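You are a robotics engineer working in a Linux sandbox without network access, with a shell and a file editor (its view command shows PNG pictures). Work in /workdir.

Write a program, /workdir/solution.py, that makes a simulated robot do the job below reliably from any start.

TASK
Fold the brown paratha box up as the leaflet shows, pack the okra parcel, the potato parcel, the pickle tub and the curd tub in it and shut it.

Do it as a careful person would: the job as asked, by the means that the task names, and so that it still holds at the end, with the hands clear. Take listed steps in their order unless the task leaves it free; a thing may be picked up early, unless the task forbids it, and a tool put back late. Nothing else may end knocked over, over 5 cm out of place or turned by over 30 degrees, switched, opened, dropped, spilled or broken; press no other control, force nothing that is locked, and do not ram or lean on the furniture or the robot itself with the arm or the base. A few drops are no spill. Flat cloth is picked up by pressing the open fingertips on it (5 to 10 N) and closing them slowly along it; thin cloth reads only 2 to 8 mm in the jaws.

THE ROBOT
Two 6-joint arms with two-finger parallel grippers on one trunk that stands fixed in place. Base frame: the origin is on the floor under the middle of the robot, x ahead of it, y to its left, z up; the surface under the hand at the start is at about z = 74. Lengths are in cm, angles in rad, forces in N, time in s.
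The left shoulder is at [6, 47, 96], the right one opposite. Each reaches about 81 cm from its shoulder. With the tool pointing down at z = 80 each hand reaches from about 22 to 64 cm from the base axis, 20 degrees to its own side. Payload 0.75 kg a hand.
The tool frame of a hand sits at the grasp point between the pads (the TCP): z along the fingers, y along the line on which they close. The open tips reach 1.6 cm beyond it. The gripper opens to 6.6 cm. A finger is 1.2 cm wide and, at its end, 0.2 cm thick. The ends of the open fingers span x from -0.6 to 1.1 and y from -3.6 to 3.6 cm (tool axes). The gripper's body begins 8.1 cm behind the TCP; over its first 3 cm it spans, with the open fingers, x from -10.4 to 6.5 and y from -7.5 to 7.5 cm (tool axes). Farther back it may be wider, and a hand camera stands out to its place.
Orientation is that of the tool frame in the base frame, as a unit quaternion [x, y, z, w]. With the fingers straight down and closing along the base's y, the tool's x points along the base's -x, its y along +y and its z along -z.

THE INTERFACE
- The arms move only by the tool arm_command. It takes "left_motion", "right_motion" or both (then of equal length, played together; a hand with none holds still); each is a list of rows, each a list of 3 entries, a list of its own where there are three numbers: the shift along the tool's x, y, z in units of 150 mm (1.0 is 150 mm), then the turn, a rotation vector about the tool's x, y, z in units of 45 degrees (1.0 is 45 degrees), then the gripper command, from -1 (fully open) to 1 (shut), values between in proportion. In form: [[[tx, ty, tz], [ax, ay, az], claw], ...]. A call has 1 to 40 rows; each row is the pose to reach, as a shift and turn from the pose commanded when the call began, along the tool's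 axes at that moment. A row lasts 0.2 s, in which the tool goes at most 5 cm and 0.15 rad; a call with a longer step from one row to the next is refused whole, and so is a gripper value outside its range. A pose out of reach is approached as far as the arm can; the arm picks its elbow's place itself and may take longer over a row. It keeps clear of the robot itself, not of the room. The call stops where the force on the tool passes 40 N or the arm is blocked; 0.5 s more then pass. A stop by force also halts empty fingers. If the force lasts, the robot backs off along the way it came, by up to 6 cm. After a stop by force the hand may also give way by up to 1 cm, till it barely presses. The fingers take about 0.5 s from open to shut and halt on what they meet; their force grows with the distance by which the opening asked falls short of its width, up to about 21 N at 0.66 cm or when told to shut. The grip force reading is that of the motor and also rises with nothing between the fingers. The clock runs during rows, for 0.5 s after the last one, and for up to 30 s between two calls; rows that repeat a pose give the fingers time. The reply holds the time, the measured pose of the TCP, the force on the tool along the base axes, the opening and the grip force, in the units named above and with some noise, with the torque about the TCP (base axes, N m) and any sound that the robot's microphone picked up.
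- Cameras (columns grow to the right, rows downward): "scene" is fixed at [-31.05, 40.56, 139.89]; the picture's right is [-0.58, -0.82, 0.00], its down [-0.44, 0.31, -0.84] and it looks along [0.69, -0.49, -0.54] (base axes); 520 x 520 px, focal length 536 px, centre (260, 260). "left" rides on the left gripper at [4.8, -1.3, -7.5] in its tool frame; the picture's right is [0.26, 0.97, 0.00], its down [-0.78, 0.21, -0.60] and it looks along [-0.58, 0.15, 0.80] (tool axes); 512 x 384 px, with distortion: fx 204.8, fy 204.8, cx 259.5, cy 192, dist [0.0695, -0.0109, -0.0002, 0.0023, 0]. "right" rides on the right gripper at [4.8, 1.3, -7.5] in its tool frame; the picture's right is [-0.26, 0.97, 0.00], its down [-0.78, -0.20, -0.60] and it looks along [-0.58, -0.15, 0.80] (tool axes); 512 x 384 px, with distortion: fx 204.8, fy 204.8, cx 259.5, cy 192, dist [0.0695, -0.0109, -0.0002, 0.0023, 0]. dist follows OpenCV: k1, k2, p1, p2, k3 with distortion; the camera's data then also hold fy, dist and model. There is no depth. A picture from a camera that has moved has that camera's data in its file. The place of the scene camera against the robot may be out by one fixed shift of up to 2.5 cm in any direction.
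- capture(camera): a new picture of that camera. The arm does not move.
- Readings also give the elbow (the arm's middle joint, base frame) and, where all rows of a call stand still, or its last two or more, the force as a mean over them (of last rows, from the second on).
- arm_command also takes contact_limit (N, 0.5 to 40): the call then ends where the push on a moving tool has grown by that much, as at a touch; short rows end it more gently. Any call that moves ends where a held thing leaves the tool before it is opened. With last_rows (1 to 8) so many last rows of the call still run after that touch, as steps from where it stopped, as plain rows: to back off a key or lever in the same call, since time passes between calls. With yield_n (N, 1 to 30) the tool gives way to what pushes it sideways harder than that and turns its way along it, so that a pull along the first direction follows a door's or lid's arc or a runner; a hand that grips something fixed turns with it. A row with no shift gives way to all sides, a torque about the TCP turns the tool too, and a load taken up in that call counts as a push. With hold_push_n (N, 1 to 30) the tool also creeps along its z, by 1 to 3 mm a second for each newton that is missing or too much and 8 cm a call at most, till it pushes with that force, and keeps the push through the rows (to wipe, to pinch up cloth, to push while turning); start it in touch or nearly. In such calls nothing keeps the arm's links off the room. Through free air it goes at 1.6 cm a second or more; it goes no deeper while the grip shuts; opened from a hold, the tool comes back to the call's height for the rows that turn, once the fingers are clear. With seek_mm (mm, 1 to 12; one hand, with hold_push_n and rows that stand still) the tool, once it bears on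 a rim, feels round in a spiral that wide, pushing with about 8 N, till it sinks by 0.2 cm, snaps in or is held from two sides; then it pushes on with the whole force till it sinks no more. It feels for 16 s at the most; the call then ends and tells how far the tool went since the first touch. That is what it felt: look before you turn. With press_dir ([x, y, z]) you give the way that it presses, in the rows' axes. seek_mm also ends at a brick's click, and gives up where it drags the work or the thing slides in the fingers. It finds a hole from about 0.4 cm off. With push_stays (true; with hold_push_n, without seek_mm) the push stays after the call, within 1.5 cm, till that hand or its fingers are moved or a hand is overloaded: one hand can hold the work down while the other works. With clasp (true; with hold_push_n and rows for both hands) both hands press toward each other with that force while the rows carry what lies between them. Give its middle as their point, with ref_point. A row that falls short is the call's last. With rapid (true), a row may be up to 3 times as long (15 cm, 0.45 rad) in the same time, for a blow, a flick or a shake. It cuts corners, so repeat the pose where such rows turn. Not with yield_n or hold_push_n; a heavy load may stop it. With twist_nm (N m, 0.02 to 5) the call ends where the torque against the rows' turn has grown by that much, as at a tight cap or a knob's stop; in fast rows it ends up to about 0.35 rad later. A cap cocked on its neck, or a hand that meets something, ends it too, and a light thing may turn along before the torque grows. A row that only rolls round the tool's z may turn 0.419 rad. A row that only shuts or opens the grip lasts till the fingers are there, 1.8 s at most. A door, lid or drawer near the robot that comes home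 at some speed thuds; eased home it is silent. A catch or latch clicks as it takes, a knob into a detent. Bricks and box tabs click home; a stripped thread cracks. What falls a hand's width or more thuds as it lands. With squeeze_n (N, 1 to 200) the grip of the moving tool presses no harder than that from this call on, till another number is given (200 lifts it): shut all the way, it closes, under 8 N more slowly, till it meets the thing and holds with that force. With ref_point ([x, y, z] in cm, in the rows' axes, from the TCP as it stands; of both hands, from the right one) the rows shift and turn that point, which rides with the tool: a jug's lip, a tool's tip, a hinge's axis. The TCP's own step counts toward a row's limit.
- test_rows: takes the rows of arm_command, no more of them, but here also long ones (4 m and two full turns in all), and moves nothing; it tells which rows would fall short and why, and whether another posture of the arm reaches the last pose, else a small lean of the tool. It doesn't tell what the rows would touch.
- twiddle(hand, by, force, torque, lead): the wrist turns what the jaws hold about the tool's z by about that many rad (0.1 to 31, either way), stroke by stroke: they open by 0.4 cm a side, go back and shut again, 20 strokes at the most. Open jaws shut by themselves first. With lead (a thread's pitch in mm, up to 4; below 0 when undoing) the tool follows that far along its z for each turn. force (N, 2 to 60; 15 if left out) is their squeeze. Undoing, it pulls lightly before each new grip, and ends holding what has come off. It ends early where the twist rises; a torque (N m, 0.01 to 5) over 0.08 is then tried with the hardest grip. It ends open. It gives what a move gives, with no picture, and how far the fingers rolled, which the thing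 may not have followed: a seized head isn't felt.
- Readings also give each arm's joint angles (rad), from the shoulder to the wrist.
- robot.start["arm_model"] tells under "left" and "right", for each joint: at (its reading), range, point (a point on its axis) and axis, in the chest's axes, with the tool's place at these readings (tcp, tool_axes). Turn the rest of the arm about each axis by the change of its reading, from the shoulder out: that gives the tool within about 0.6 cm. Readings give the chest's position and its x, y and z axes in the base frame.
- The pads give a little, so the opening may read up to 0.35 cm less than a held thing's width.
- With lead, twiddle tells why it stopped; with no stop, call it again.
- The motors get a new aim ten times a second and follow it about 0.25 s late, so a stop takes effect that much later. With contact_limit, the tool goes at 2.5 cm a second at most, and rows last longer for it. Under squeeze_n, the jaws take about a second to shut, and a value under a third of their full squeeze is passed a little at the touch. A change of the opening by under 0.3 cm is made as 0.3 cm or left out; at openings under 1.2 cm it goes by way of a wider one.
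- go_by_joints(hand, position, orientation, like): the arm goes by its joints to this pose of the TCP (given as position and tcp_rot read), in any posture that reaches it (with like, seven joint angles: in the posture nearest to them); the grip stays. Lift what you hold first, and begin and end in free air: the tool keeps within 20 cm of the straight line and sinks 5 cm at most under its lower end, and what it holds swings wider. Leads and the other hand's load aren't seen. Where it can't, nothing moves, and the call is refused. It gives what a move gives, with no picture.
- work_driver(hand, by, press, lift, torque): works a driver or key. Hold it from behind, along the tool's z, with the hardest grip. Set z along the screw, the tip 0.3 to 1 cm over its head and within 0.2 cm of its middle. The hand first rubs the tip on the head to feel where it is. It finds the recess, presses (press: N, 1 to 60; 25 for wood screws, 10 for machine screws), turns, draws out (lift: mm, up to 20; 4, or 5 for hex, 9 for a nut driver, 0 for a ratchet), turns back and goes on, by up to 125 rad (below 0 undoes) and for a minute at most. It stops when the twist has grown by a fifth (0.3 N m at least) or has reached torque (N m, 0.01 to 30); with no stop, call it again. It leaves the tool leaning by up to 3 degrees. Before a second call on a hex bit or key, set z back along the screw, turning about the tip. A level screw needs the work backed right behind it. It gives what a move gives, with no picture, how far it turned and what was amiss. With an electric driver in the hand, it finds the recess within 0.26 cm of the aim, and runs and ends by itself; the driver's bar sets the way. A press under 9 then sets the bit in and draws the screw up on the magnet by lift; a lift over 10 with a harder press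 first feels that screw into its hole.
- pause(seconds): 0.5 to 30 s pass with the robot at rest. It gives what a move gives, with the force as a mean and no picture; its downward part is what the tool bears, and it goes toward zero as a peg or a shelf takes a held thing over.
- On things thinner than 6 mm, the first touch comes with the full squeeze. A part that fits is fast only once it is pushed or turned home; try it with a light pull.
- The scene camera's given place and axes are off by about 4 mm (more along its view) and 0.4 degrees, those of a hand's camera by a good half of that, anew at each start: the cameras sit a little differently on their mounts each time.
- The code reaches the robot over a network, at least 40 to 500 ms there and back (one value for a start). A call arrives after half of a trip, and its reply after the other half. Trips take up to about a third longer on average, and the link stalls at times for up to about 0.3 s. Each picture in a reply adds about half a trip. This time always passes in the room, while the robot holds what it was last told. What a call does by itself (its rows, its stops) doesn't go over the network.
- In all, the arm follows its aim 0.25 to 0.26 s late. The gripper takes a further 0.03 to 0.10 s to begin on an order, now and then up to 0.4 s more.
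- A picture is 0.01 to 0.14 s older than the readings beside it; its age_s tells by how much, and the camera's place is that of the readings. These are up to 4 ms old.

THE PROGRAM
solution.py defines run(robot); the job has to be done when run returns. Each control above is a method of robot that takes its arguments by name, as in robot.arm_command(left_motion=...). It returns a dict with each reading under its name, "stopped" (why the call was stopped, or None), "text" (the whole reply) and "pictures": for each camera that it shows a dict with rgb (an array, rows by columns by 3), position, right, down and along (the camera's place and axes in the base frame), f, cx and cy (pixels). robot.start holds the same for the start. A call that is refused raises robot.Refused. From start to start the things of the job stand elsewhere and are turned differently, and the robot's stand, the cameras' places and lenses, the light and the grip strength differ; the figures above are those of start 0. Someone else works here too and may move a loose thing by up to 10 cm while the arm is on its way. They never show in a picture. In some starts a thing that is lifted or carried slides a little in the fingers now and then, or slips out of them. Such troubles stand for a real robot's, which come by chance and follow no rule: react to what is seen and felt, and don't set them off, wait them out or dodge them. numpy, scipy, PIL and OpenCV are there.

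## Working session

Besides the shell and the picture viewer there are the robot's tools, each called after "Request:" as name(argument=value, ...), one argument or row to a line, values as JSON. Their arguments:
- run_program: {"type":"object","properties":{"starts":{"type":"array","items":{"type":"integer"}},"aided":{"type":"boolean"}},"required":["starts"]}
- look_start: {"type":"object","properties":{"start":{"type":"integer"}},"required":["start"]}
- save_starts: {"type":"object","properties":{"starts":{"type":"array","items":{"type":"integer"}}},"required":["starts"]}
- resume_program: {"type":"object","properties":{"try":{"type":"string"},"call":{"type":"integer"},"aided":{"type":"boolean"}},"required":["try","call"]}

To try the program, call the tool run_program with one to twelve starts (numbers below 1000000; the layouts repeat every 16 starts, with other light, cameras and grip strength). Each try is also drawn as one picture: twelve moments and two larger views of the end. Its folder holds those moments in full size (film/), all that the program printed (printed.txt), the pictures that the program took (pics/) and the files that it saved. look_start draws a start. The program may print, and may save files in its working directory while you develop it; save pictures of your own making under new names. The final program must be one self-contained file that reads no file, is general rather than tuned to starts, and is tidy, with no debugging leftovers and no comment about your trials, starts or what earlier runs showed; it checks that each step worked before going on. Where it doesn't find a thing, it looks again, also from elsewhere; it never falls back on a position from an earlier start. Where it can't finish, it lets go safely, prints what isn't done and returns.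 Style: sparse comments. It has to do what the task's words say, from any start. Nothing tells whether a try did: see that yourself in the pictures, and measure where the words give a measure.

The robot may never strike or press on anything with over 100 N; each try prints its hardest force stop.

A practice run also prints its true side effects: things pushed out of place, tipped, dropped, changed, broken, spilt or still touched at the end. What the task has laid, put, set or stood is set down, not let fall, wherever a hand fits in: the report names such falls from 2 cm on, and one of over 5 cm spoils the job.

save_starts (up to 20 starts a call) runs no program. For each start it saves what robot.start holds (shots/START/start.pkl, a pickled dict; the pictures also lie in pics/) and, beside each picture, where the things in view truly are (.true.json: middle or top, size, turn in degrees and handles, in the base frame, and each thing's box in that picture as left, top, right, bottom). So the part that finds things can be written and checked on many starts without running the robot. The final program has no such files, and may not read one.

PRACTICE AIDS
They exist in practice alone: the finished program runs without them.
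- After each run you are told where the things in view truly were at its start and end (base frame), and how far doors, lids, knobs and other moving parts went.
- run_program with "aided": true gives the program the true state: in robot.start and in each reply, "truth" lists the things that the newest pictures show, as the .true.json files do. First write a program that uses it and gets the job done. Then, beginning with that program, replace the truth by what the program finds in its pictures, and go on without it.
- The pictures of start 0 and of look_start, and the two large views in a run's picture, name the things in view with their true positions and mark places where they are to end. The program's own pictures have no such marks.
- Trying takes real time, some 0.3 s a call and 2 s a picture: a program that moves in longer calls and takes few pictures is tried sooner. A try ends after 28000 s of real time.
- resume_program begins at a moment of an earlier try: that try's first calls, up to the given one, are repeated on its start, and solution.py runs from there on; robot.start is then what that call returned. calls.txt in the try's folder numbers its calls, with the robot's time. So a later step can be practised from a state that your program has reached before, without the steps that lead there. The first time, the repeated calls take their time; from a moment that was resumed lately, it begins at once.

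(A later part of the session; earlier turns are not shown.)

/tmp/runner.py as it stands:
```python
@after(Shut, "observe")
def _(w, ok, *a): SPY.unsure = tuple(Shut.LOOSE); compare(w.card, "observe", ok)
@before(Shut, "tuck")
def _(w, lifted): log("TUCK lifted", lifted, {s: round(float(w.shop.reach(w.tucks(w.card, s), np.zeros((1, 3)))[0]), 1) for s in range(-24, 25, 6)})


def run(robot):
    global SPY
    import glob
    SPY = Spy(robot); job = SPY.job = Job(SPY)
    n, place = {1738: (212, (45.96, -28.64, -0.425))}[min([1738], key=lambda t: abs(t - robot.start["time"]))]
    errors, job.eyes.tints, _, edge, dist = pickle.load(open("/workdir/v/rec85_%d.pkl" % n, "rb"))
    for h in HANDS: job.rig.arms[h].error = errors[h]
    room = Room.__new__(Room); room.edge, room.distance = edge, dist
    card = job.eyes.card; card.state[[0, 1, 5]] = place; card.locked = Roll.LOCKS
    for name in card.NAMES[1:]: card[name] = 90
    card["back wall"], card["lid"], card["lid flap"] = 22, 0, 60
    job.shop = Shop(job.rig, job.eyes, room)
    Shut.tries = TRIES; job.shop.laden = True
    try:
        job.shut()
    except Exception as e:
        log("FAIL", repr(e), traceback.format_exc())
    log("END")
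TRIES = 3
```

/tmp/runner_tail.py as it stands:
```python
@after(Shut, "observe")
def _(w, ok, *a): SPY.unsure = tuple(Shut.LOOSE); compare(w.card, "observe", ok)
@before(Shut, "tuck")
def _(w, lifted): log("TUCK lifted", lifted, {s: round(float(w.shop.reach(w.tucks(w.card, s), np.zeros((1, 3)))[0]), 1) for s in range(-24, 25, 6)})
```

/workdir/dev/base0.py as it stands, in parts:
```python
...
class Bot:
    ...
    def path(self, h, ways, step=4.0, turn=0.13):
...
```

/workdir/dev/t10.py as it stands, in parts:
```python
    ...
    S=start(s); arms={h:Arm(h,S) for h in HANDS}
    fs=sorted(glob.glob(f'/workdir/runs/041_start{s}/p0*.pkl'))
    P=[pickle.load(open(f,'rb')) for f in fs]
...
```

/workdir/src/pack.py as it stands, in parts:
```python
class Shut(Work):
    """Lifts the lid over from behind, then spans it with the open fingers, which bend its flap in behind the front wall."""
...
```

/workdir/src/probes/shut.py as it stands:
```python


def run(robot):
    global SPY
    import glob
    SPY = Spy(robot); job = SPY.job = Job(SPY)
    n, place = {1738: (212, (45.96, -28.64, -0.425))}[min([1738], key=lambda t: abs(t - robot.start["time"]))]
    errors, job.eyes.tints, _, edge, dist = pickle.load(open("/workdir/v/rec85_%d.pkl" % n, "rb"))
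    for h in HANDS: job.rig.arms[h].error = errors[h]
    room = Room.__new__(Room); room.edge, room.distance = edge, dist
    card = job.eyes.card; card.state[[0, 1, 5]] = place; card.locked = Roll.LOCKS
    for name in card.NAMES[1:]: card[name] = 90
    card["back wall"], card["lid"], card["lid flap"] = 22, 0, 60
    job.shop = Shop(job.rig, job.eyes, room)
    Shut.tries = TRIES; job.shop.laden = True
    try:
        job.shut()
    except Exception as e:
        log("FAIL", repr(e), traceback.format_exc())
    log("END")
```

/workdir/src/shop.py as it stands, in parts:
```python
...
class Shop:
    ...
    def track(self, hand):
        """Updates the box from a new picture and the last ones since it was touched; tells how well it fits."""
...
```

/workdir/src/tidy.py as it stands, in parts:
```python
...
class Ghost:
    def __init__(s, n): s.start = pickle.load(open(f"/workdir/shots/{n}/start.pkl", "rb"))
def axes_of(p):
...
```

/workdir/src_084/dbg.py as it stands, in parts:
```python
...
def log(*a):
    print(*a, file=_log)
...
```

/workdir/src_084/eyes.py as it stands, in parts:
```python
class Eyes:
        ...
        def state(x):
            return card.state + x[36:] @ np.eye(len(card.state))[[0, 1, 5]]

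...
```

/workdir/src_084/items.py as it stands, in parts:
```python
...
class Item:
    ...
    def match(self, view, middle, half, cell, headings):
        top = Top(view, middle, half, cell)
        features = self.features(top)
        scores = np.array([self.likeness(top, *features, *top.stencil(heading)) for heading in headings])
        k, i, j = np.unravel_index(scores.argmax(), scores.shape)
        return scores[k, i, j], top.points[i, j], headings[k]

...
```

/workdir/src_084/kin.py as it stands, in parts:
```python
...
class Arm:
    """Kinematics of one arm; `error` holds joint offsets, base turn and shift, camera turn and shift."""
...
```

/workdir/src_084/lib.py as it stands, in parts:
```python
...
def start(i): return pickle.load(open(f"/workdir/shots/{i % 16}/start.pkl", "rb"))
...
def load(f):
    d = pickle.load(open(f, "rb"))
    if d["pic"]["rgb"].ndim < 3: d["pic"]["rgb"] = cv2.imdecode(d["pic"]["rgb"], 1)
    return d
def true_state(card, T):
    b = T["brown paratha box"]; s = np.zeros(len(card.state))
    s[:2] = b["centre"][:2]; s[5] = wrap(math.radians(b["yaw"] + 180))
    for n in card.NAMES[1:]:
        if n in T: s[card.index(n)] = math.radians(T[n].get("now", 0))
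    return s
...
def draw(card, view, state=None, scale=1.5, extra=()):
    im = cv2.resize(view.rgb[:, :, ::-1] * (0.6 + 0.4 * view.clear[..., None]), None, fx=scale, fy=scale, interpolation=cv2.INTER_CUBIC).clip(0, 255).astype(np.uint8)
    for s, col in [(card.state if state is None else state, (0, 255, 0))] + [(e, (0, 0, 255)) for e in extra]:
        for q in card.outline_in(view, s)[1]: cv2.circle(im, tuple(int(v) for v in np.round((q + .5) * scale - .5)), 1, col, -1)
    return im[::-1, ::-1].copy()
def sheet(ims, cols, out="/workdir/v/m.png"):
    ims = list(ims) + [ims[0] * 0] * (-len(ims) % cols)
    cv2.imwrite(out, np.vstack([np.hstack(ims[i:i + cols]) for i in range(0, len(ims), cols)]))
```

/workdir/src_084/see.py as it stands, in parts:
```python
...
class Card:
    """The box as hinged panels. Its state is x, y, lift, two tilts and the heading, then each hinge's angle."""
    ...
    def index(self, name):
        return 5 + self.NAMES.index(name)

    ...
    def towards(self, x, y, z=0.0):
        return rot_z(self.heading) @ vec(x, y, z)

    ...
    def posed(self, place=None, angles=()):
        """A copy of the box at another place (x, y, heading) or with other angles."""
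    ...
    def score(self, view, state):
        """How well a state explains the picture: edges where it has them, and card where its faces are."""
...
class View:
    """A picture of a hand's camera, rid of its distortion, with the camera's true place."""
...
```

```bash
cd /workdir; d=$(ls -d runs/*_start212 | tail -1); cut -c1-260 $d/log.txt | sed 's/fw=90 //; s/iw=94 //; s/wt=85//'; cat $d/printed.txt
```

```text
PLAN 0 shut the lid with its flaps inside here (-12,) slack -1.0 room 5.8 -> [ 40.   -21.5    4.01] (0, 0, 1)
2 t1745.3 r 16 at [ 54.97 -32.28  90.91] err [ 0.1  -0.05  1.36] [ 1.  -1.6 -0.5] F [0.7 0.  2.3] gap 6.54 0.2 | [46.5, -28.0, 74.1] -23  bw=21 lbe=90 llw=98 ls=90 rbe=90 rfe=90 rs=89 
SEE 4 r1 share 0.99 [ 45.99 -28.85] -24 err [-0.51 -0.85] -0.5 llw=90/98 rlw=90/97
5 t1749.0 r 4 at [ 54.82 -32.4   77.1 ] err [-0.13 -0.08  0.05] [ 0.2  0.1 -0. ] F [1.7 0.1 2.1] gap 4.96 0.1 | [46.5, -28.0, 74.1] -23  bw=21 lfe=90 llw=98 ls=90 rbe=90 rs=89 
6 t1750.3 r 1 at [ 54.81 -32.42  76.99] err [-0.14 -0.11 -0.06] [ 0.1  0.1 -0.2] F [0.6 0.4 3.6] gap 0.09 23.6 | [46.5, -28.0, 74.1] -23  bw=21 lfe=90 llw=98 ls=89 rbe=90 rs=89 
7 t1751.8 r 3 at [ 54.81 -32.42  76.99] err [-0.14 -0.11 -0.06] [ 0.1  0.1 -0.2] F [ 0.3 -0.5  5.4] gap 0.09 23.9 | [46.5, -28.0, 74.1] -23  bw=21 lfe=90 llw=98 ls=89 rbe=90 rs=89 
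8 t1755.2 r 12 at [ 49.43 -20.58  77.08] err [-0.12 -0.15  0.03] [-0.2  0.   0.2] F [-5.3 -3.4 -0.7] gap 0.09 24.1 | [40.3, -20.9, 74.1] 5  bw=20 lfe=90 llw=98 ls=90 l=2 rbe=90 rs=89  MOVED okra parcel [41.0, -26.8, 75.4] y-85 t0 MOVED potato 
9 t1756.9 r 3 at [ 49.46 -20.48  77.1 ] err [-0.09 -0.05  0.05] [-0.3  0.1  0.2] F [-4.4 -3.2  1.1] gap 4.96 0.1 | [40.3, -20.9, 74.1] 5  bw=20 lfe=90 llw=98 ls=90 l=2 rbe=90 rs=89 
10 t1758.2 r 2 at [ 49.45 -20.52  83.79] err [-0.1  -0.09 -0.26] [-0.4  0.4 -0. ] F [-0.1  0.9 -3. ] gap 4.96 0.0 | [40.3, -20.9, 74.1] 5  bw=20 lfe=90 llw=98 ls=90 l=2 rbe=90 rs=89 
11 t1762.6 r 17 at [ 35.72 -25.9   93.55] err [ 0.02 -0.09  0.  ] [0.  0.  0.5] F [4.1 3.5 0. ] gap 6.45 0.0 | [40.3, -20.9, 74.1] 5  bw=20 lfe=90 ls=90 l=2 rbe=90 rlw=97 rs=89 
SEE 12 r1 share 0.97 [ 39.7  -21.32] 4 err [-0.6  -0.42] -0.5 ls=90/90 llw=90/98 rlw=90/97
13 t1766.9 r 13 at [ 42.71 -58.13  91.02] err [-0.26 -0.13  0.03] [-0.3  0.6  0.1] F [ 0.7 -1.6  2.3] gap 0.0 19.1 | [40.3, -20.9, 74.1] 5  bw=20 lbe=90 llw=98 ls=90 l=2 lf=61 rbe=90 rlw=97 rs=89
14 t1769.0 r 6 at [ 42.31 -53.17  76.17] err [-0.29  0.17 -0.33] [0.4 0.6 0.3] F [ 4.1 -2.3 -3.7] gap 0.0 19.0 | [40.3, -20.9, 74.1] 5  bw=20 lbe=90 llw=98 ls=90 l=2 lf=65 rbe=90 rlw=97 rs=89
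15 t1776.4 r 32 at [ 39.84 -19.48  87.48] err [-0.11 -0.1  -0.13] [ 0.1 -0.1 -0. ] F [-4.  -2.7  1. ] gap 0.0 18.8 | [40.2, -20.3, 74.1] 5  bw=90 llw=98 ls=90 l=59 lf=62 rlw=97 rs=89  MOVED okra parcel [40.9, -26.1, 75.4] y-85 t0 MOVED potato 
16 t1778.4 r 3 at [ 39.55 -16.66  89.26] err [-0.19 -0.03 -0.2 ] [-0.3  0.2  0.2] F [ 1.4  0.3 -2.6] gap 6.51 0.3 | [40.2, -20.3, 74.1] 5  bw=90 llw=98 ls=90 l=59 lf=62 rlw=97 rs=89 
17 t1782.5 l 16 at [44.47  6.12 93.01] err [-0.1  -0.02  0.01] [ 0.2 -0.3 -0.5] F [ 0.6 -0.4  1.9] gap 6.51 0.1 | [40.2, -20.3, 74.1] 5  bw=90 llw=98 ls=90 l=59 lf=62 rlw=97 rs=89 
19 t1786.8 l 13 at [27.58  3.76 96.03] err [-0.12 -0.06  0.03] [-0.  0. -0.] F [ 0.8 -0.4  1.7] gap 6.51 0.1 | [40.2, -20.3, 74.1] 5  bw=90 llw=98 ls=90 l=58 lf=62 rlw=97 rs=89 
21 t1790.6 l 11 at [ 29.97  37.98 102.13] err [-0.03 -0.02  0.13] [-0.1 -0.6  0.1] F [ 3.  -1.4  0.3] gap 6.51 0.0 | [40.2, -20.3, 74.1] 5  bw=90 llw=98 ls=90 l=58 lf=62 rlw=97 rs=89 
SEE 21 observe True [ 39.57 -20.66] 4 err [-0.63 -0.36] -1.0 bw=90/90 l=60/58 lf=64/62 llw=90/98 rlw=91/97
TUCK lifted 0 {-24: 2.0, -18: 2.0, -12: 2.0, -6: 2.0, 0: 2.0, 6: 2.0, 12: 2.0, 18: 1.5, 24: 0.0}
22 t1794.4 r 9 at [ 39.27 -13.59  85.78] err [-0.21 -0.    0.04] [0.4 0.2 0.2] F [-3.7 -4.4  0.5] gap 6.51 0.1 | [40.2, -20.3, 74.1] 5  bw=90 llw=98 ls=90 l=68 lf=66 rlw=97 rs=89 
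23 t1797.4 r 8 at [ 39.22 -14.17  85.04] err [-0.32  0.22 -0.02] [0.2 0.3 0.4] F [-4.4 -5.   1. ] gap 4.4 0.2 | [40.1, -20.6, 74.1] 5  bw=86 llw=98 ls=90 l=74 lf=101 rlw=97 rs=89  MOVED okra parcel [40.9, -26.5, 75.4] y-85 t0 MOVED potato parc
24 t1800.5 r 10 at [ 39.16 -13.38  82.14] err [-0.32  0.27 -0.02] [0.3 0.5 0.3] F [-4.3 -3.6  1.8] gap 4.4 0.5 | [40.1, -20.7, 74.1] 5  bw=87 llw=98 ls=90 l=83 lf=102 rlw=97 rs=89 
25 t1801.8 r 2 at [ 39.28 -13.32  81.68] err [-0.17 -0.16 -0.15] [-0.5  0.7  0.4] F [3.9 5.2 0. ] gap 5.33 0.1 | [40.2, -20.6, 74.1] 5  bw=87 fw=89 llw=98 ls=90 l=83 lf=93 rlw=97 rs=89 
26 t1805.5 r 14 at [ 39.55 -14.69  81.05] err [ 0.   -0.11 -0.03] [-0.1  0.2  0.2] F [-4.6 -4.   1.5] gap 2.98 0.0 | [40.2, -20.7, 74.1] 5  bw=88 llw=98 ls=90 l=91 lf=89 rlw=96 rs=89 
27 t1806.9 r 2 at [ 39.28 -14.92  80.3 ] err [-0.27 -0.34 -0.78] [-1.1  0.9  0.1] F [-1.9 -1.6  0.9] gap 2.98 0.0 | [40.2, -20.7, 74.1] 5  bw=88 llw=98 ls=90 l=93 lf=87 rlw=96 rs=89 
28 t1808.2 r 2 at [ 39.48 -14.64  82.64] err [-0.07 -0.06 -0.29] [-0.4  0.2  0.1] F [ 2.2  2.2 -2.6] gap 2.98 0.0 | [40.2, -20.7, 74.1] 5  bw=88 llw=98 ls=90 l=93 lf=87 rlw=96 rs=89 
29 t1810.0 r 4 at [ 39.5  -14.68  94.71] err [-0.05 -0.1  -0.22] [-0.4  0.1 -0. ] F [-0.4  0.  -3.2] gap 2.98 0.1 | [40.2, -20.7, 74.1] 5  bw=88 llw=98 ls=90 l=93 lf=87 rlw=96 rs=89 
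30 t1813.9 l 15 at [44.63  4.79 92.88] err [-0.19  0.02 -0.12] [ 0.5 -0.1 -0.4] F [-4.5  3.1  0. ] gap 6.51 0.0 | [40.2, -20.7, 74.1] 5  llw=98 ls=90 l=93 lf=87 rlw=96 rs=89 
32 t1817.6 l 10 at [27.81  2.5  96.05] err [-0.12 -0.09  0.05] [ 0.1  0.2 -0. ] F [ 1.8 -4.7 -0.5] gap 6.51 0.0 | [40.2, -20.7, 74.1] 5  bw=88 llw=98 ls=90 l=93 lf=87 rlw=96 rs=89 
34 t1821.2 l 10 at [ 30.    38.08 102.15] err [0.   0.08 0.15] [-0.1 -0.5  0.1] F [ 3.1 -1.2  0. ] gap 6.51 0.0 | [40.2, -20.7, 74.1] 5  bw=88 llw=98 ls=90 l=93 lf=87 rlw=96 rs=89 
SEE 34 observe True [ 39.58 -20.77] 4 err [-0.62 -0.07] -0.6 bw=79/88 l=99/93 lf=86/87 llw=90/98 rlw=91/96
35 t1827.8 r 13 at [ 30.05 -51.89 102.22] err [0.05 0.11 0.22] [ 0.1 -0.5  0.3] F [ 3.  -0.7  1.4] gap 6.48 0.0 | [40.2, -20.7, 74.1] 5  bw=88 lbe=90 llw=98 l=93 rbe=90 rlw=96 rs=89
END
```

```bash
cd /workdir/src; cat > /tmp/sabotage.py <<'EOF'
TRIES = 4
_tuck, _tucking, _move = Shut.tuck, Shut.tucking, Shut.move
COUNT = [0, 0]
def tuck(self, lifted):
    COUNT[0] += 1; COUNT[1] = 0
    if COUNT[0] == 1:
        def move(self, *a, **k):
            _move(self, *a, **k); COUNT[1] += 1
            if COUNT[1] == 1: raise Balked
        Shut.move = move
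    if COUNT[0] == 2:
        Shut.tucking = lambda self, k, lid, flap: _tucking(self, k, lid, min(flap, 70))
    try: _tuck(self, lifted)
    finally: Shut.tucking, Shut.move = _tucking, _move
Shut.tuck = tuck
EOF
(cat /tmp/runner_tail.py probes/shut.py /tmp/sabotage.py) > /tmp/runner.py; ./mk.sh kin.py rig.py see.py eyes.py room.py shop.py works.py items.py pack.py job.py dbg.py /tmp/runner.py; (python3 t11.py 0,1,2,3,4,5,6,7,8,9,10,11,12,13,14,15 > /tmp/smoke_new.txt 2>&1 &)
```

```text
(no output)
```

Request:
resume_program(
  try="085_start212",
  call=902,
  aided=true,
)

```text
start 212: the program ran to its end; ended at 1932 s after 66 calls; force stops 0; side effects: none; picture: runs/091_start212/film.png
truly, at the start (base frame, cm): brown paratha box middle [43.6, -25.6, 74.1], turned 175.0 degrees; okra parcel middle [63.8, 14.5, 75.6], turned 148.0 degrees; brown paratha box inside top [43.6, -25.7, 74.2], turned 175.0 degrees; potato parcel middle [58.0, 18.1, 75.6], turned 150.0 degrees; pickle tub middle [57.5, 3.9, 75.8], turned 149.0 degrees; curd tub middle [51.4, 7.7, 75.8], turned 149.0 degrees; brown paratha box right side middle [31.4, -24.5, 74.1], turned to 0.0 degrees (shut 90.0, open 0.0); brown paratha box right front ear middle [32.6, -11.9, 74.1], turned to -0.0 degrees (shut 90.0, open 0.0); brown paratha box front wall middle [44.7, -13.1, 74.1], turned to -0.0 degrees (shut 90.0, open 0.0); brown paratha box wall top middle [45.0, -10.2, 74.1], turned to -0.0 degrees (shut 90.0, open 0.0); brown paratha box inner wall middle [45.2, -7.5, 74.1], turned to -0.0 degrees (shut 90.0, open 0.0); brown paratha box right back ear middle [30.4, -36.9, 74.1], turned to 0.0 degrees (shut 90.0, open 0.0); brown paratha box left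 side middle [55.8, -26.7, 74.1], turned to 0.0 degrees (shut 90.0, open 0.0); brown paratha box back wall middle [42.5, -38.1, 74.1], turned to -0.0 degrees (shut 90.0, open 0.0); brown paratha box left front ear middle [56.9, -14.1, 74.1], turned to -0.0 degrees (shut 90.0, open 0.0); brown paratha box left back ear middle [54.6, -39.1, 74.1], turned to 0.0 degrees (shut 90.0, open 0.0)
truly, at the end (base frame, cm): brown paratha box middle [38.4, -6.1, 74.1], turned -175.0 degrees; okra parcel middle [39.0, -10.9, 75.4], turned -85.0 degrees; brown paratha box inside top [38.4, -6.2, 74.2], turned -175.0 degrees; potato parcel middle [38.7, -6.5, 75.4], turned 95.0 degrees; pickle tub middle [41.7, -1.2, 75.6], turned 34.0 degrees; curd tub middle [34.4, -1.7, 75.6], turned 126.0 degrees; brown paratha box lid flap middle [39.5, -18.2, 98.2], turned to 62.8 degrees (shut 90.0, open 0.0); brown paratha box lid middle [39.6, -19.8, 87.5], turned to 40.9 degrees (shut 90.0, open 0.0); brown paratha box right lid wing middle [30.5, -18.6, 88.0], turned to 97.0 degrees (shut 90.0, open 0.0); brown paratha box left lid wing middle [48.4, -17.0, 88.0], turned to 98.2 degrees (shut 90.0, open 0.0); brown paratha box back wall middle [39.4, -17.8, 76.0], turned to 47.4 degrees (shut 90.0, open 0.0); brown paratha box right back ear middle [32.5, -16.4, 76.6], turned to 89.6 degrees (shut 90.0, open 0.0); brown paratha box left back ear middle [46.0, -15.2, 76.6], turned to 89.9 degrees (shut 90.0, open 0.0); brown paratha box right side middle [28.9, -7.0, 76.7], turned to 91.4 degrees (shut 90.0, open 0.0); brown paratha box left side middle [47.9, -5.3, 76.7], turned to 91.5 degrees (shut 90.0, open 0.0); brown paratha box wall top middle [37.5, 3.6, 79.3], turned to 84.9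 degrees (shut 90.0, open 0.0)
truly, parts that move: brown paratha box right side turns from 90 (shut) to 0 (open) degrees: 0 at the start, 0 to 91.5 on the way, 91.4 at the end; brown paratha box right front ear turns from 90 (shut) to 0 (open) degrees: -0 at the start, -0 to 89.6 on the way, 89.6 at the end; brown paratha box front wall turns from 90 (shut) to 0 (open) degrees: -0 at the start, -0 to 89.5 on the way, 89.5 at the end; brown paratha box wall top turns from 90 (shut) to 0 (open) degrees: -0 at the start, -0 to 85.3 on the way, 84.9 at the end; brown paratha box inner wall turns from 90 (shut) to 0 (open) degrees: -0 at the start, -0 to 94.2 on the way, 94.2 at the end; brown paratha box right back ear turns from 90 (shut) to 0 (open) degrees: 0 at the start, 0 to 116.1 on the way, 89.6 at the end; brown paratha box left side turns from 90 (shut) to 0 (open) degrees: 0 at the start, 0 to 91.5 on the way, 91.5 at the end; brown paratha box back wall turns from 90 (shut) to 0 (open) degrees: -0 at the start, -0 to 90.5 on the way, 47.4 at the end
```

```bash
cd /workdir; d=$(ls -d runs/*_start212 | tail -1); cut -c1-250 $d/log.txt | sed 's/fw=90 //; s/iw=94 //; s/wt=85//; s/MOVED.*//; s/[lr]be=90 //g; s/[lr]s=[89][09]//g; s/\] \[[^]]*\] F/] F/' | tail -n +21 | grep -v " l [0-9]* at"; cat $d/printed.txt
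```

```text
SEE 23 observe True [ 39.68 -20.98] 5 err [-0.62 -0.38] -1.4 bw=90/90 l=59/58 lf=63/62 llw=90/98 rlw=91/97
TUCK lifted 0 {-24: 2.0, -18: 2.0, -12: 2.0, -6: 2.0, 0: 2.0, 6: 2.0, 12: 2.0, 18: 1.7, 24: 0.3}
24 t1795.4 r 9 at [ 39.48 -13.74  86.28] err [-0.02  0.16  0.53] F [-4.6 -5.   0.7] gap 6.51 0.5 | [40.3, -20.6, 74.1] 6  bw=90 llw=98  l=67 lf=62 rlw=97  
25 t1796.5 r 1 at [ 39.48 -13.86  85.76] err [-0.02  0.04  0.02] F [-4.2 -3.4  0.2] gap 6.51 0.1 | [40.3, -20.6, 74.1] 6  bw=90 llw=98  l=68 lf=66 rlw=97  
26 t1799.6 r 8 at [ 39.34 -14.38  85.01] err [-0.23  0.32 -0.05] F [-3.7 -2.4  0.4] gap 4.31 1.1 | [40.2, -20.7, 74.1] 6  bw=86 llw=98  l=74 lf=106 rlw=97  
BALK 26 ['    self.move(*(self.tucking(k, *station) for station in stations), step=0.3)', '    ~~~~~~~~~^^^^^^^^^^^^^^^^^^^^^^^^^^^^^^^^^^^^^^^^^^^^^^^^^^^^^^^^^^^^^^^^', '  File "solution.py", line 2349, in move', '    if COUNT[1] == 1: raise Balked
27 t1801.7 r 5 at [ 39.13 -14.24  85.58] err [-0.21  0.14 -0.24] F [ 0.1  0.9 -2.3] gap 6.51 0.1 | [40.2, -20.7, 74.1] 6  bw=86 llw=98  l=72 lf=85 rlw=97   
28 t1804.5 r 9 at [ 39.27 -12.92 102.41] err [ 0.04 -0.07 -0.18] F [-5.2 -6.6 -3.2] gap 6.51 0.0 | [40.2, -20.7, 74.1] 6  lbe=89 llw=98  l=39 lf=64 rlw=97  
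29 t1808.2 r 14 at [ 30.01 -52.03 101.9 ] err [ 0.01 -0.03 -0.1 ] F [3.1 0.4 1.5] gap 6.51 0.1 | [40.2, -20.7, 74.1] 6  bw=43 lbe=89 llw=98 l=39 lf=64 rbe=89 rlw=97 
SEE 34 observe True [ 39.63 -21.06] 5 err [-0.57 -0.36] -1.0 bw=39/43 l=41/39 lf=65/64 llw=91/98 rlw=91/97
PLAN 34 shut the lid with its flaps inside here (0,) slack 2.0 room 7.7
35 t1835.2 r 13 at [ 41.79 -42.87  90.96] err [-0.17 -0.01 -0.03] F [ 0.4 -0.1  1. ] gap 0.0 17.9 | [40.2, -20.7, 74.1] 6  bw=43 lbe=89 llw=98  l=39 lf=64 rbe=89 rlw=97  
36 t1836.7 r 3 at [ 41.5  -40.64  86.57] err [-0.26  0.03 -0.24] F [ 4.9 -1.2 -1.8] gap 0.0 17.9 | [40.2, -20.7, 74.1] 6  bw=43 lbe=89 llw=98  l=39 lf=64 rbe=89 rlw=97  
37 t1841.2 r 17 at [ 40.34 -19.61  88.02] err [ 0.47 -0.5   0.41] F [-4.  -4.8  6.7] gap 0.0 17.1 | [39.9, -13.2, 74.1] 6  bw=77 lbe=92 llw=98  l=51 lf=64 rbe=99 rlw=96   
38 t1842.8 r 3 at [ 39.63 -16.7   89.21] err [ 0.01 -0.32 -0.25] F [-0.5 -0.3 -3.9] gap 6.45 0.0 | [39.5, -10.1, 74.1] 5  bw=78 llw=97  l=51 lf=64 rbe=101 rlw=95   
SEE 43 observe True [ 44.96 -28.77] 27 err [  5.46 -18.67] 21.9 bw=91/78 l=55/51 lf=73/64 llw=91/97
TUCK lifted 0 {-24: -0.4, -18: 1.5, -12: 2.0, -6: 2.0, 0: 2.0, 6: 2.0, 12: 2.0, 18: 2.0, 24: 2.0}
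44 t1863.8 r 20 at [ 42.37 -22.67  85.95] err [ 0.26 -0.38  0.21] F [-3.8 -4.7  2.5] gap 6.42 0.0 | [39.4, -9.5, 74.1] 5  bw=62 lbe=91 llw=97  l=56 lf=63 rlw=95   
45 t1865.1 r 1 at [ 42.41 -22.53  85.86] err [ 0.29 -0.24  0.12] F [-2.8 -5.5  4.4] gap 6.39 0.1 | [39.4, -9.5, 74.1] 5  bw=62 lbe=95 llw=97  l=56 lf=63 rbe=95 rlw=95  
46 t1866.2 r 1 at [ 42.24 -22.36  85.78] err [ 0.12 -0.07  0.04] F [ 2.2 -2.3  3.4] gap 6.42 0.1 | [39.3, -9.4, 74.1] 5  bw=63 lbe=99 llw=97  l=56 lf=63 rbe=100 rlw=95  
47 t1867.9 r 4 at [ 41.93 -21.85  85.54] err [-0.13  0.32  0.02] F [-3.4 -4.4  2.6] gap 6.48 0.1 | [39.0, -8.5, 74.1] 5  bw=64 lbe=103 llw=97  l=55 lf=63 rbe=104 rlw=95   
48 t1871.3 r 12 at [ 42.3  -21.7   83.25] err [ 0.61 -0.24  0.8 ] F [-4.  -9.8 15.3] gap 6.48 0.0 | [38.4, -6.2, 74.1] 5  bw=66 lbe=110 llw=104 ls=92 l=56 lf=63 rbe=112 rlw=103 rs=92  
49 t1872.6 r 2 at [ 42.36 -21.69  83.  ] err [ 0.69 -0.28  0.86] F [-1.7 -8.3 14.7] gap 6.48 0.1 | [38.4, -6.1, 74.1] 5  bw=68 lbe=115 llw=106 ls=92 l=56 lf=63 rbe=116 rlw=106 rs=92  
50 t1876.0 r 12 at [ 42.18 -22.55  80.92] err [-0.39  0.63 -0.16] F [1.3 0.1 1.9] gap 3.04 0.1 | [38.4, -6.1, 74.1] 5  bw=61 llw=98 ls=92 l=50 lf=63 rlw=97 rs=92  
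51 t1877.4 r 2 at [ 41.72 -22.83  79.99] err [-0.85  0.35 -1.09] F [-0.6 -0.6  1.3] gap 3.04 0.0 | [38.4, -6.1, 74.1] 5  bw=61 llw=98 ls=92 l=50 lf=63 rlw=97 rs=92
52 t1878.7 r 2 at [ 42.08 -22.56  82.41] err [-0.48  0.62 -0.52] F [-0.3 -1.1 -2.9] gap 3.04 0.0 | [38.4, -6.1, 74.1] 5  bw=60 llw=98 ls=92 l=48 lf=63 rlw=97 rs=92 
53 t1880.5 r 4 at [ 42.19 -22.52  94.54] err [-0.37  0.66 -0.39] F [-0.1  0.6 -3.3] gap 3.04 0.1 | [38.4, -6.1, 74.1] 5  bw=50 llw=98 ls=92 l=43 lf=63 rlw=97 rs=92 
SEE 58 observe False [ 44.96 -28.77] 27 err [  6.56 -22.67] 21.9 bw=91/50 l=90/42 lf=86/63 llw=91/98 rlw=91/97
PLAN 58 shut the lid with its flaps inside here (-12,) slack -7.1 room 7.5 -> [ 45.   -21.5   12.03] (0, 0, 1)
59 t1914.7 r 20 at [ 53.06 -23.64  89.39] err [-0.28  0.44 -0.16] F [0.8 0.3 1.6] gap 6.54 0.0 | [38.4, -6.1, 74.1] 5  bw=47 llw=98 ls=92 l=41 lf=63 rlw=97 rs=91
SEE 60 r0 share 0.00 [ 44.96 -28.77] 27 err [  6.56 -22.67] 21.9 bw=25/47 l=38/41 lf=86/63 /92 llw=91/98 rlw=91/97
61 t1921.9 r 22 at [ 39.   -38.6  105.36] err [0.04 0.17 0.09] F [5.6 0.8 2.1] gap 6.54 0.1 | [38.4, -6.1, 74.1] 5  bw=47 llw=98 l=41 lf=63 rlw=97 
SEE 62 r0 share 0.30 [ 44.96 -28.77] 27 err [  6.56 -22.67] 21.9 bw=25/47 l=38/41 lf=86/63 /92 llw=91/98 rlw=91/97
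63 t1926.1 r 3 at [ 48.85 -42.86 105.2 ] err [-0.11 -0.09 -0.07] F [-6.4  0.6 -2.6] gap 6.54 0.1 | [38.4, -6.1, 74.1] 5  bw=47 llw=98 l=41 lf=63 rlw=97 
SEE 64 r0 share 0.10 [ 44.96 -28.77] 27 err [  6.56 -22.67] 21.9 bw=25/47 l=38/41 lf=86/63 /92 llw=91/98 rlw=91/97
65 t1930.7 r 6 at [ 36.83 -28.63 105.36] err [-0.13  0.14  0.09] F [4.7 2.1 1.6] gap 6.54 0.1 | [38.4, -6.1, 74.1] 5  bw=47 llw=98 ls=92 l=41 lf=63 rlw=97 rs=91 
SEE 66 r0 share 0.26 [ 44.96 -28.77] 27 err [  6.56 -22.67] 21.9 bw=25/47 l=38/41 lf=86/63 /92 llw=91/98 rlw=91/97
FAIL Trouble('the box was lost from sight') Traceback (most recent call last):
  File "solution.py", line 2337, in run
    job.shut()
    ~~~~~~~~^^
  File "solution.py", line 2156, in shut
    self.shop.carry_out(Shut(self.shop))
    ~~~~~~~~~~~~~~~~~~~^^^^^^^^^^^^^^^^^
  File "solution.py", line 1186, in carry_out
    option = self.approach(work)
  File "solution.py", line 1160, in approach
    drag.look(hold)
    ~~~~~~~~~^^^^^^
  File "solution.py", line 898, in look
    self.shop.hover(self, option)
    ~~~~~~~~~~~~~~~^^^^^^^^^^^^^^
  File "solution.py", line 2211, in new
    f(self, *a, **k); return old(self, *a, **k)
                             ~~~^^^^^^^^^^^^^^^
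  File "solution.py", line 1150, in hover
    if self.look_from(*work.poses(self.card, *option)[0]):
       ~~~~~~~~~~~~~~^^^^^^^^^^^^^^^^^^^^^^^^^^^^^^^^^^^^
  File "solution.py", line 1134, in look_from
    self.watch(hand)
    ~~~~~~~~~~^^^^^^
  File "solution.py", line 1113, in watch
    raise Trouble("the box was lost from sight")
sol.Trouble: the box was lost from sight

END
```

```bash
cd /workdir; cat /tmp/smoke_new.txt | grep -v "route" | cut -c1-200 | grep -E "pack the|shut|inside|LIMIT|Error|Trace|^[0-9]" | head -80; for f in runs/0[6-8]*/log.txt; do awk '/PLAN.*shut the lid/{s=1} s&&/^SEE [0-9]+ l[12] /{printf "%s:%s ", $3, $5}' $f; done | tr ' ' '\n' | sort | uniq -c | tr '\n' ' '
```

```text
Traceback (most recent call last):
AttributeError: 'V' object has no attribute 'p'
Traceback (most recent call last):
AttributeError: 'V' object has no attribute 'p'
Traceback (most recent call last):
AttributeError: 'V' object has no attribute 'p'
Traceback (most recent call last):
AttributeError: 'V' object has no attribute 'p'
Traceback (most recent call last):
AttributeError: 'V' object has no attribute 'p'
0 [ 30.36 -18.79 -36.29]
    pack the box (-12,) slack 1.4 room 4.5 -> [ 35. -26.  20.] (0, 0, 1) 0.9s
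1 [ 32.27 -30.     5.96]
    pack the box (-12,) slack 0.5 room -2.0 -> [ 35. -26.  20.] (0, 0, 1) 0.7s
2 [ 35.1  -36.95   3.1 ]
    pack the box (-12,) slack -1.1 room -3.0 -> [ 35. -26.  20.] (0, 0, 1) 0.9s
3 [ 36.25 -30.09  12.96]
    pack the box (0,) slack 1.5 room -2.9 -> [ 33. -28.  24.] (0, 0, 1) 0.8s
4 [ 42.93 -26.03  -5.75]
    pack the box (-12,) slack -3.4 room 0.8 -> [ 35. -26.  20.] (0, 0, 1) 1.3s
5 [ 49.74 -27.38   9.23]
    pack the box (-12,) slack -1.4 room -0.7 -> [ 35. -26.  20.] (0, 0, 1) 1.1s
AttributeError: 'V' object has no attribute 'p'
Traceback (most recent call last):
AttributeError: 'V' object has no attribute 'p'
Traceback (most recent call last):
AttributeError: 'V' object has no attribute 'p'
Traceback (most recent call last):
AttributeError: 'V' object has no attribute 'p'
Traceback (most recent call last):
AttributeError: 'V' object has no attribute 'p'
Traceback (most recent call last):
AttributeError: 'V' object has no attribute 'p'
6 [ 38.21 -13.09  -7.53]
    pack the box (-12,) slack 1.3 room 4.5 -> [ 35. -24.  16.] (0, 0, 1) 0.8s
7 [ 33.47 -26.11 -24.95]
    pack the box (-12,) slack -0.6 room -1.2 -> [ 35. -26.  20.] (0, 0, 1) 1.0s
8 [ 42.38 -11.55 -15.53]
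    pack the box (-12,) slack -3.0 room 3.3 -> [ 35. -26.  20.] (0, 0, 1) 1.5s
9 [ 26.98 -28.64 -14.  ]
    pack the box (-12,) slack -0.8 room -1.3 -> [ 35. -26.  20.] (0, 0, 1) 0.9s
10 [ 33.74 -27.69 -28.02]
    pack the box (-12,) slack 1.2 room 4.4 -> [ 35. -24.  16.] (0, 0, 1) 0.9s
11 [ 41.83 -17.56   0.99]
    wall over and latch it ((-25, -25), -1.5, 12) slack -6.2 room 9.4Traceback (most recent call last):
AttributeError: 'V' object has no attribute 'p'
Traceback (most recent call last):
AttributeError: 'V' object has no attribute 'p'
Traceback (most recent call last):
AttributeError: 'V' object has no attribute 'p'
Traceback (most recent call last):
AttributeError: 'V' object has no attribute 'p'
Traceback (most recent call last):
AttributeError: 'V' object has no attribute 'p'
    pack the box (12,) slack -4.2 room 7.2 -> [ 35. -26.  20.] (0, -5, 1) 1.3s
12 [ 28.11  -9.99 -16.13]
    pack the box (-12,) slack 1.6 room 4.5 -> [ 35. -26.  20.] (0, 0, 1) 1.1s
13 [ 39.91 -15.19  10.06]
    pack the box (-12,) slack -3.0 room 1.8 -> [ 35. -26.  20.] (0, 0, 1) 1.2s
14 [ 33.02 -23.42   7.45]
    pack the box (-12,) slack -0.7 room 4.0 -> [ 35. -26.  20.] (0, 0, 1) 1.1s
15 [ 34.76 -20.26   4.77]
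    pack the box (-12,) slack 1.2 room 4.1 -> [ 35. -26.  20.] (0, 0, 1) 0.9s
      1 l1:0.33       1 l1:0.36       2 l1:0.49       1 l1:0.50       1 l1:0.53       1 l1:0.60       1 l1:0.61       1 l1:0.64       1 l1:0.66       1 l1:0.67       1 l1:0.68       1 l1:0.69       2 l1:0.72       1 l1:0.73       1 l1:0.74       1 l1:0.75       2 l1:0.76       1 l1:0.77       2 l1:0.78       1 l1:0.80       1 l1:0.81       1 l1:0.83       1 l1:0.84       1 l1:0.88       1 l1:0.89       1 l1:0.91       4 l1:0.92       5 l1:0.93       6 l1:0.94       9 l1:0.95       4 l1:0.96      11 l1:0.97      12 l1:0.98       8 l1:0.99       1 l1:1.00       1 l2:0.70       1 l2:0.71       1 l2:0.72       1 l2:0.75       3 l2:0.76       1 l2:0.77       1 l2:0.79       1 l2:0.80       2 l2:0.82       2 l2:0.89       2 l2:0.90       3 l2:0.91       1 l2:0.92       3 l2:0.93       2 l2:0.94       9 l2:0.95      11 l2:0.96       5 l2:0.97       9 l2:0.98      13 l2:0.99       3 l2:1.00 
```

```bash
cd /workdir/src; ls /workdir/runs/091_start212/*.pkl | tr '\n' ' '; cat > u5.py <<'EOF'
from lib import *
fs = ["/workdir/runs/091_start212/p%04d.pkl" % k for k in (40, 42)]
V = []
for f in fs:
    d = load(f); h = d["pic"]["camera"]; arm = Arm(h, pickle.load(open("/workdir/shots/212/start.pkl", "rb"))); arm.error = d["error"][h]
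    V.append(View(d["pic"], arm, d["tints"].astype(float)))
card = Card(); card.state = d["state"].copy(); card.locked = d["locked"]
ims = []
for lowest in (84, 60):
    fit = card.posed(angles={"back wall": 90, "lid": 52})
    for c in (1, 2):
        share = fit.track(V[:c], dict(Shut.LOOSE, **{"back wall": (lowest, 96)})); print(lowest, c, share, fit.place * (1, 1, 57.3), fit["back wall"], fit["lid"], [fit.score(v, fit.state) for v in V])
    ims += [draw(fit, v, scale=1.2) for v in V]
sheet(ims, 2)
EOF
python3 u5.py
```

```text
/workdir/runs/091_start212/p0004.pkl /workdir/runs/091_start212/p0013.pkl /workdir/runs/091_start212/p0020.pkl /workdir/runs/091_start212/p0022.pkl /workdir/runs/091_start212/p0031.pkl /workdir/runs/091_start212/p0033.pkl /workdir/runs/091_start212/p0040.pkl /workdir/runs/091_start212/p0042.pkl /workdir/runs/091_start212/p0055.pkl /workdir/runs/091_start212/p0057.pkl /workdir/runs/091_start212/p0060.pkl /workdir/runs/091_start212/p0062.pkl /workdir/runs/091_start212/p0064.pkl /workdir/runs/091_start212/p0066.pkl 84 1 0.5667506297229219 [ 35.27 -32.22  17.17] 87.54651840782361 49.56912532059844 [np.float64(-30.74034366773209), np.float64(-1875.6575845703057)]
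84 2 0.6167664670658682 [ 44.96 -28.77  26.89] 91.32201615429648 54.51958904016296 [np.float64(-643.9790990886275), np.float64(112.12039107374906)]
60 1 0.5667506297229219 [ 35.27 -32.22  17.17] 87.54651840782361 49.56912532059844 [np.float64(-30.74034366773209), np.float64(-1875.6575845703057)]
60 2 0.6167664670658682 [ 44.96 -28.77  26.89] 91.32201615429648 54.51958904016296 [np.float64(-643.9790990886275), np.float64(112.12039107374906)]
```

View /workdir/v/m.png

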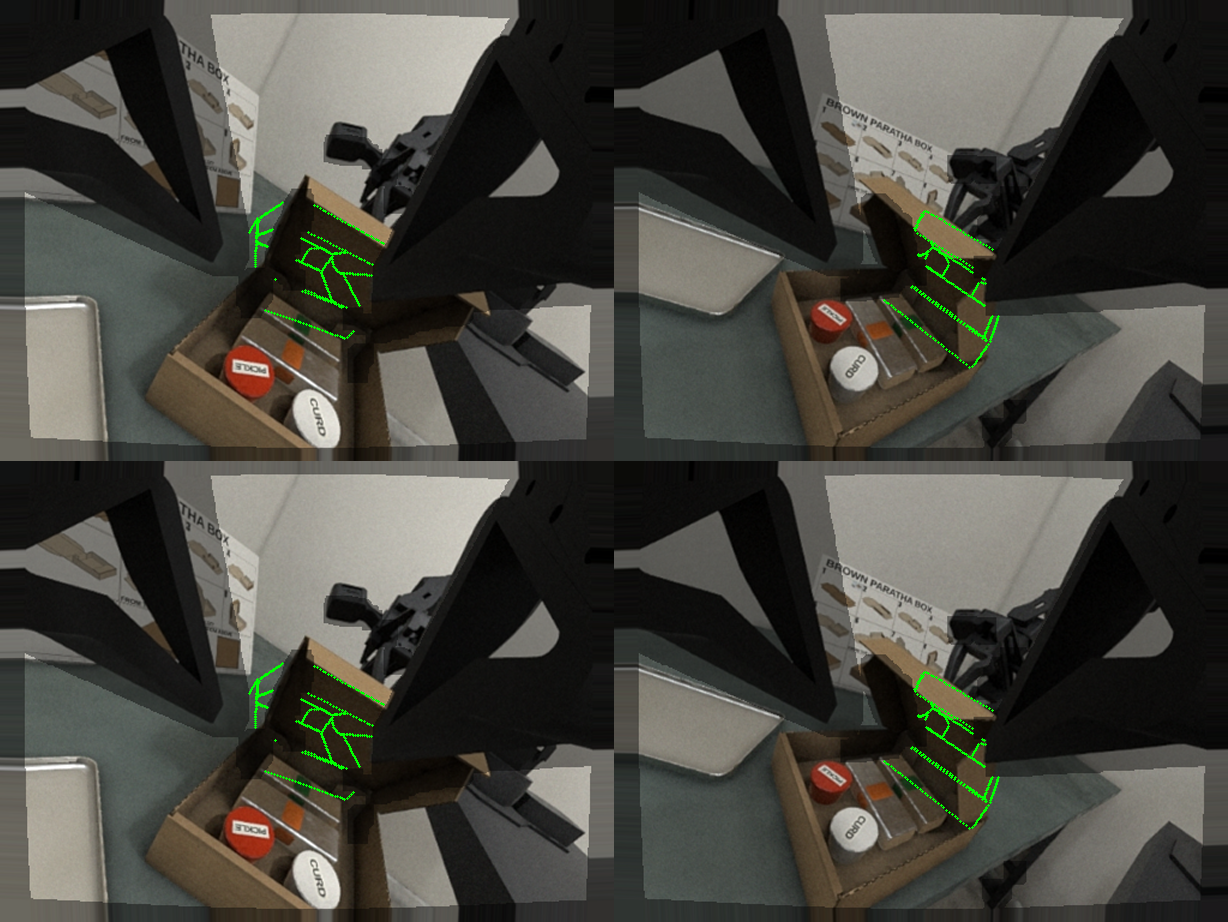

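```bash
cd /workdir/src; cat > u6.py <<'EOF'
from lib import *
def job(f):
    L = open(f).read().split("\n"); d0 = os.path.dirname(f); n = int(d0.split("start")[1])
    s = [i for i, l in enumerate(L) if re.match(r"PLAN.*shut the lid", l)]
    if not s: return
    first = int(L[s[0]].split()[1])
    fs = [p for p in sorted(glob.glob(d0 + "/p0*.pkl") + glob.glob(d0 + "/p1*.pkl")) if int(os.path.basename(p)[1:5]) > first]
    ds = [d for d in map(load, fs) if d["pic"]["camera"] == "left"]
    st = pickle.load(open(f"/workdir/shots/{n}/start.pkl", "rb")) if os.path.exists(f"/workdir/shots/{n}/start.pkl") else start(n)
    out = os.path.basename(d0)
    for a in range(0, min(len(ds) - 1, 8), 2):
        V = []
        for d in ds[a:a + 2]:
            arm = Arm("left", st); arm.error = d["error"]["left"]; V.append(View(d["pic"], arm, d["tints"].astype(float)))
        card = Card(); card.state = ds[a]["state"].copy(); card.locked = ds[a]["locked"]
        if len(card.state) != len(Card().state) or "brown paratha box" not in d["truth"]: return
        T = true_state(card, d["truth"]); mid = 45 < card["lid"] < 66
        fits = []
        for slide, wall, lid in ([(0, 90, 52), (5, 90, 52)] if mid else [(0, 90, 90), (0, 88, 62), (0, 40, 38)]):
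            fit = card.posed(card.place + card.towards(0, slide), {"back wall": wall, "lid": lid})
            for c in (1, 2): share = fit.track(V[:c], dict(Shut.LOOSE, **{"back wall": (84 if mid else 0, 96)}))
            fits.append((sum(fit.score(v, fit.state) for v in V), share, fit))
        sc, share, fit = max(fits, key=lambda x: x[0])
        ti = [card.index("back wall"), card.index("lid")]
        out += " | %s %s sh%.2f e%.1f sum%.0f/%.0f" % ("mid" if mid else "end", [int(x[0]) for x in fits], share, np.linalg.norm(fit.state[:2] - T[:2]), fit["back wall"] + fit["lid"], np.degrees(T[ti].sum()))
    print(out, flush=True)
logs = sorted(glob.glob("/workdir/runs/07[3-9]*/log.txt") + glob.glob("/workdir/runs/08*/log.txt") + glob.glob("/workdir/runs/09*/log.txt"))
for f in logs[::-1][int(sys.argv[1])::2]:
    try: job(f)
    except Exception as e: print(f, repr(e))
EOF
(timeout 400 python3 u6.py 0 > /tmp/u6a.txt 2>&1 &) ; timeout 400 python3 u6.py 1 > /tmp/u6b.txt 2>&1; sleep 5; sort /tmp/u6a.txt /tmp/u6b.txt
```

```text
078_start48 | mid [132, 132] sh0.98 e0.2 sum150/78 | end [416, 416, 417] sh0.99 e0.5 sum181/112
078_start50 | mid [450, 451] sh0.91 e0.4 sum141/140 | end [288, 290, 313] sh0.98 e0.5 sum181/183
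078_start51 | mid [348, 348] sh0.89 e0.5 sum140/139 | end [301, 302, 323] sh1.00 e0.2 sum181/184
078_start52 | mid [346, 343] sh0.95 e0.6 sum140/140 | end [365, 366, 369] sh0.99 e0.7 sum181/184
078_start53 | mid [349, 349] sh0.98 e0.3 sum141/140 | end [435, 433, 450] sh1.00 e0.1 sum182/185
078_start55 | mid [349, 347] sh0.95 e0.2 sum141/141 | end [364, 358, 372] sh0.98 e0.3 sum180/183
078_start56 | mid [495, 495] sh0.95 e0.1 sum128/127 | mid [551, 552] sh0.96 e0.2 sum127/127 | mid [489, 489] sh0.96 e0.1 sum127/127
078_start57 | mid [338, 337] sh0.97 e0.5 sum137/136 | end [438, 429, 446] sh0.99 e0.2 sum180/183
078_start58 | mid [-1845, 438] sh0.96 e0.6 sum127/127 | mid [-804, 30] sh0.51 e0.7 sum129/125 | mid [-544, 486] sh0.96 e0.6 sum126/126
078_start60 | mid [265, 264] sh0.92 e0.2 sum140/139 | end [346, 345, 373] sh0.95 e0.3 sum180/183
078_start62 | mid [373, 372] sh0.94 e0.2 sum135/134 | end [231, 232, 216] sh0.96 e0.3 sum180/183
078_start63 | mid [320, 321] sh0.96 e0.4 sum138/137 | end [225, 234, 238] sh0.99 e0.6 sum182/184
083_start115 | mid [-335, 408] sh0.97 e0.4 sum139/139 | mid [268, 267] sh0.96 e0.6 sum150/92 | end [392, 392, 404] sh0.95 e0.8 sum180/125
083_start129 | mid [597, 597] sh0.96 e0.3 sum131/130 | end [237, 239, 239] sh0.99 e0.5 sum182/184
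083_start130 | mid [163, 159] sh0.96 e0.3 sum149/80 | end [260, 258, 272] sh0.95 e0.3 sum181/114
083_start131 | mid [141, 137] sh0.95 e0.5 sum139/139 | end [303, 301, 303] sh0.99 e0.3 sum181/183
083_start135 | mid [288, 287] sh0.91 e0.4 sum141/140 | end [394, 399, 401] sh0.99 e0.3 sum182/183
083_start143 | mid [212, 212] sh0.98 e0.4 sum139/138 | end [273, 273, 280] sh0.99 e0.6 sum181/184
083_start145 | mid [308, 307] sh0.90 e0.2 sum140/140 | end [371, 371, 375] sh0.99 e0.4 sum181/184
083_start146 | mid [217, 218] sh0.95 e0.5 sum129/128 | end [213, 213, 230] sh1.00 e0.5 sum182/184
083_start147 | mid [360, 360] sh0.90 e0.4 sum142/141 | end [110, 106, 129] sh0.99 e0.3 sum180/183
083_start151 | mid [273, 274] sh0.89 e0.2 sum141/140 | end [314, 343, 362] sh0.98 e0.1 sum180/183
083_start162 | mid [172, 172] sh0.97 e0.5 sum143/142 | end [295, 291, 297] sh0.99 e0.5 sum181/183
083_start163 | mid [138, 138] sh1.00 e0.5 sum141/140 | end [224, 227, 293] sh0.98 e0.5 sum180/183
087_start212 | mid [284, 284] sh0.96 e0.7 sum142/142 | end [213, 318, 213] sh0.98 e0.7 sum147/153
090_start212 | mid [-34, -34] sh0.96 e0.7 sum149/149 | end [401, 403, 401] sh0.98 e0.6 sum181/181
091_start212 | mid [-16, -16] sh0.94 e0.7 sum149/148 | end [-374, -327, -121] sh0.93 e0.7 sum80/82 | mid [-531, -741] sh0.62 e19.5 sum146/128 | end [-747, -655, -1018] sh0.36 e23.1 sum113/92
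```

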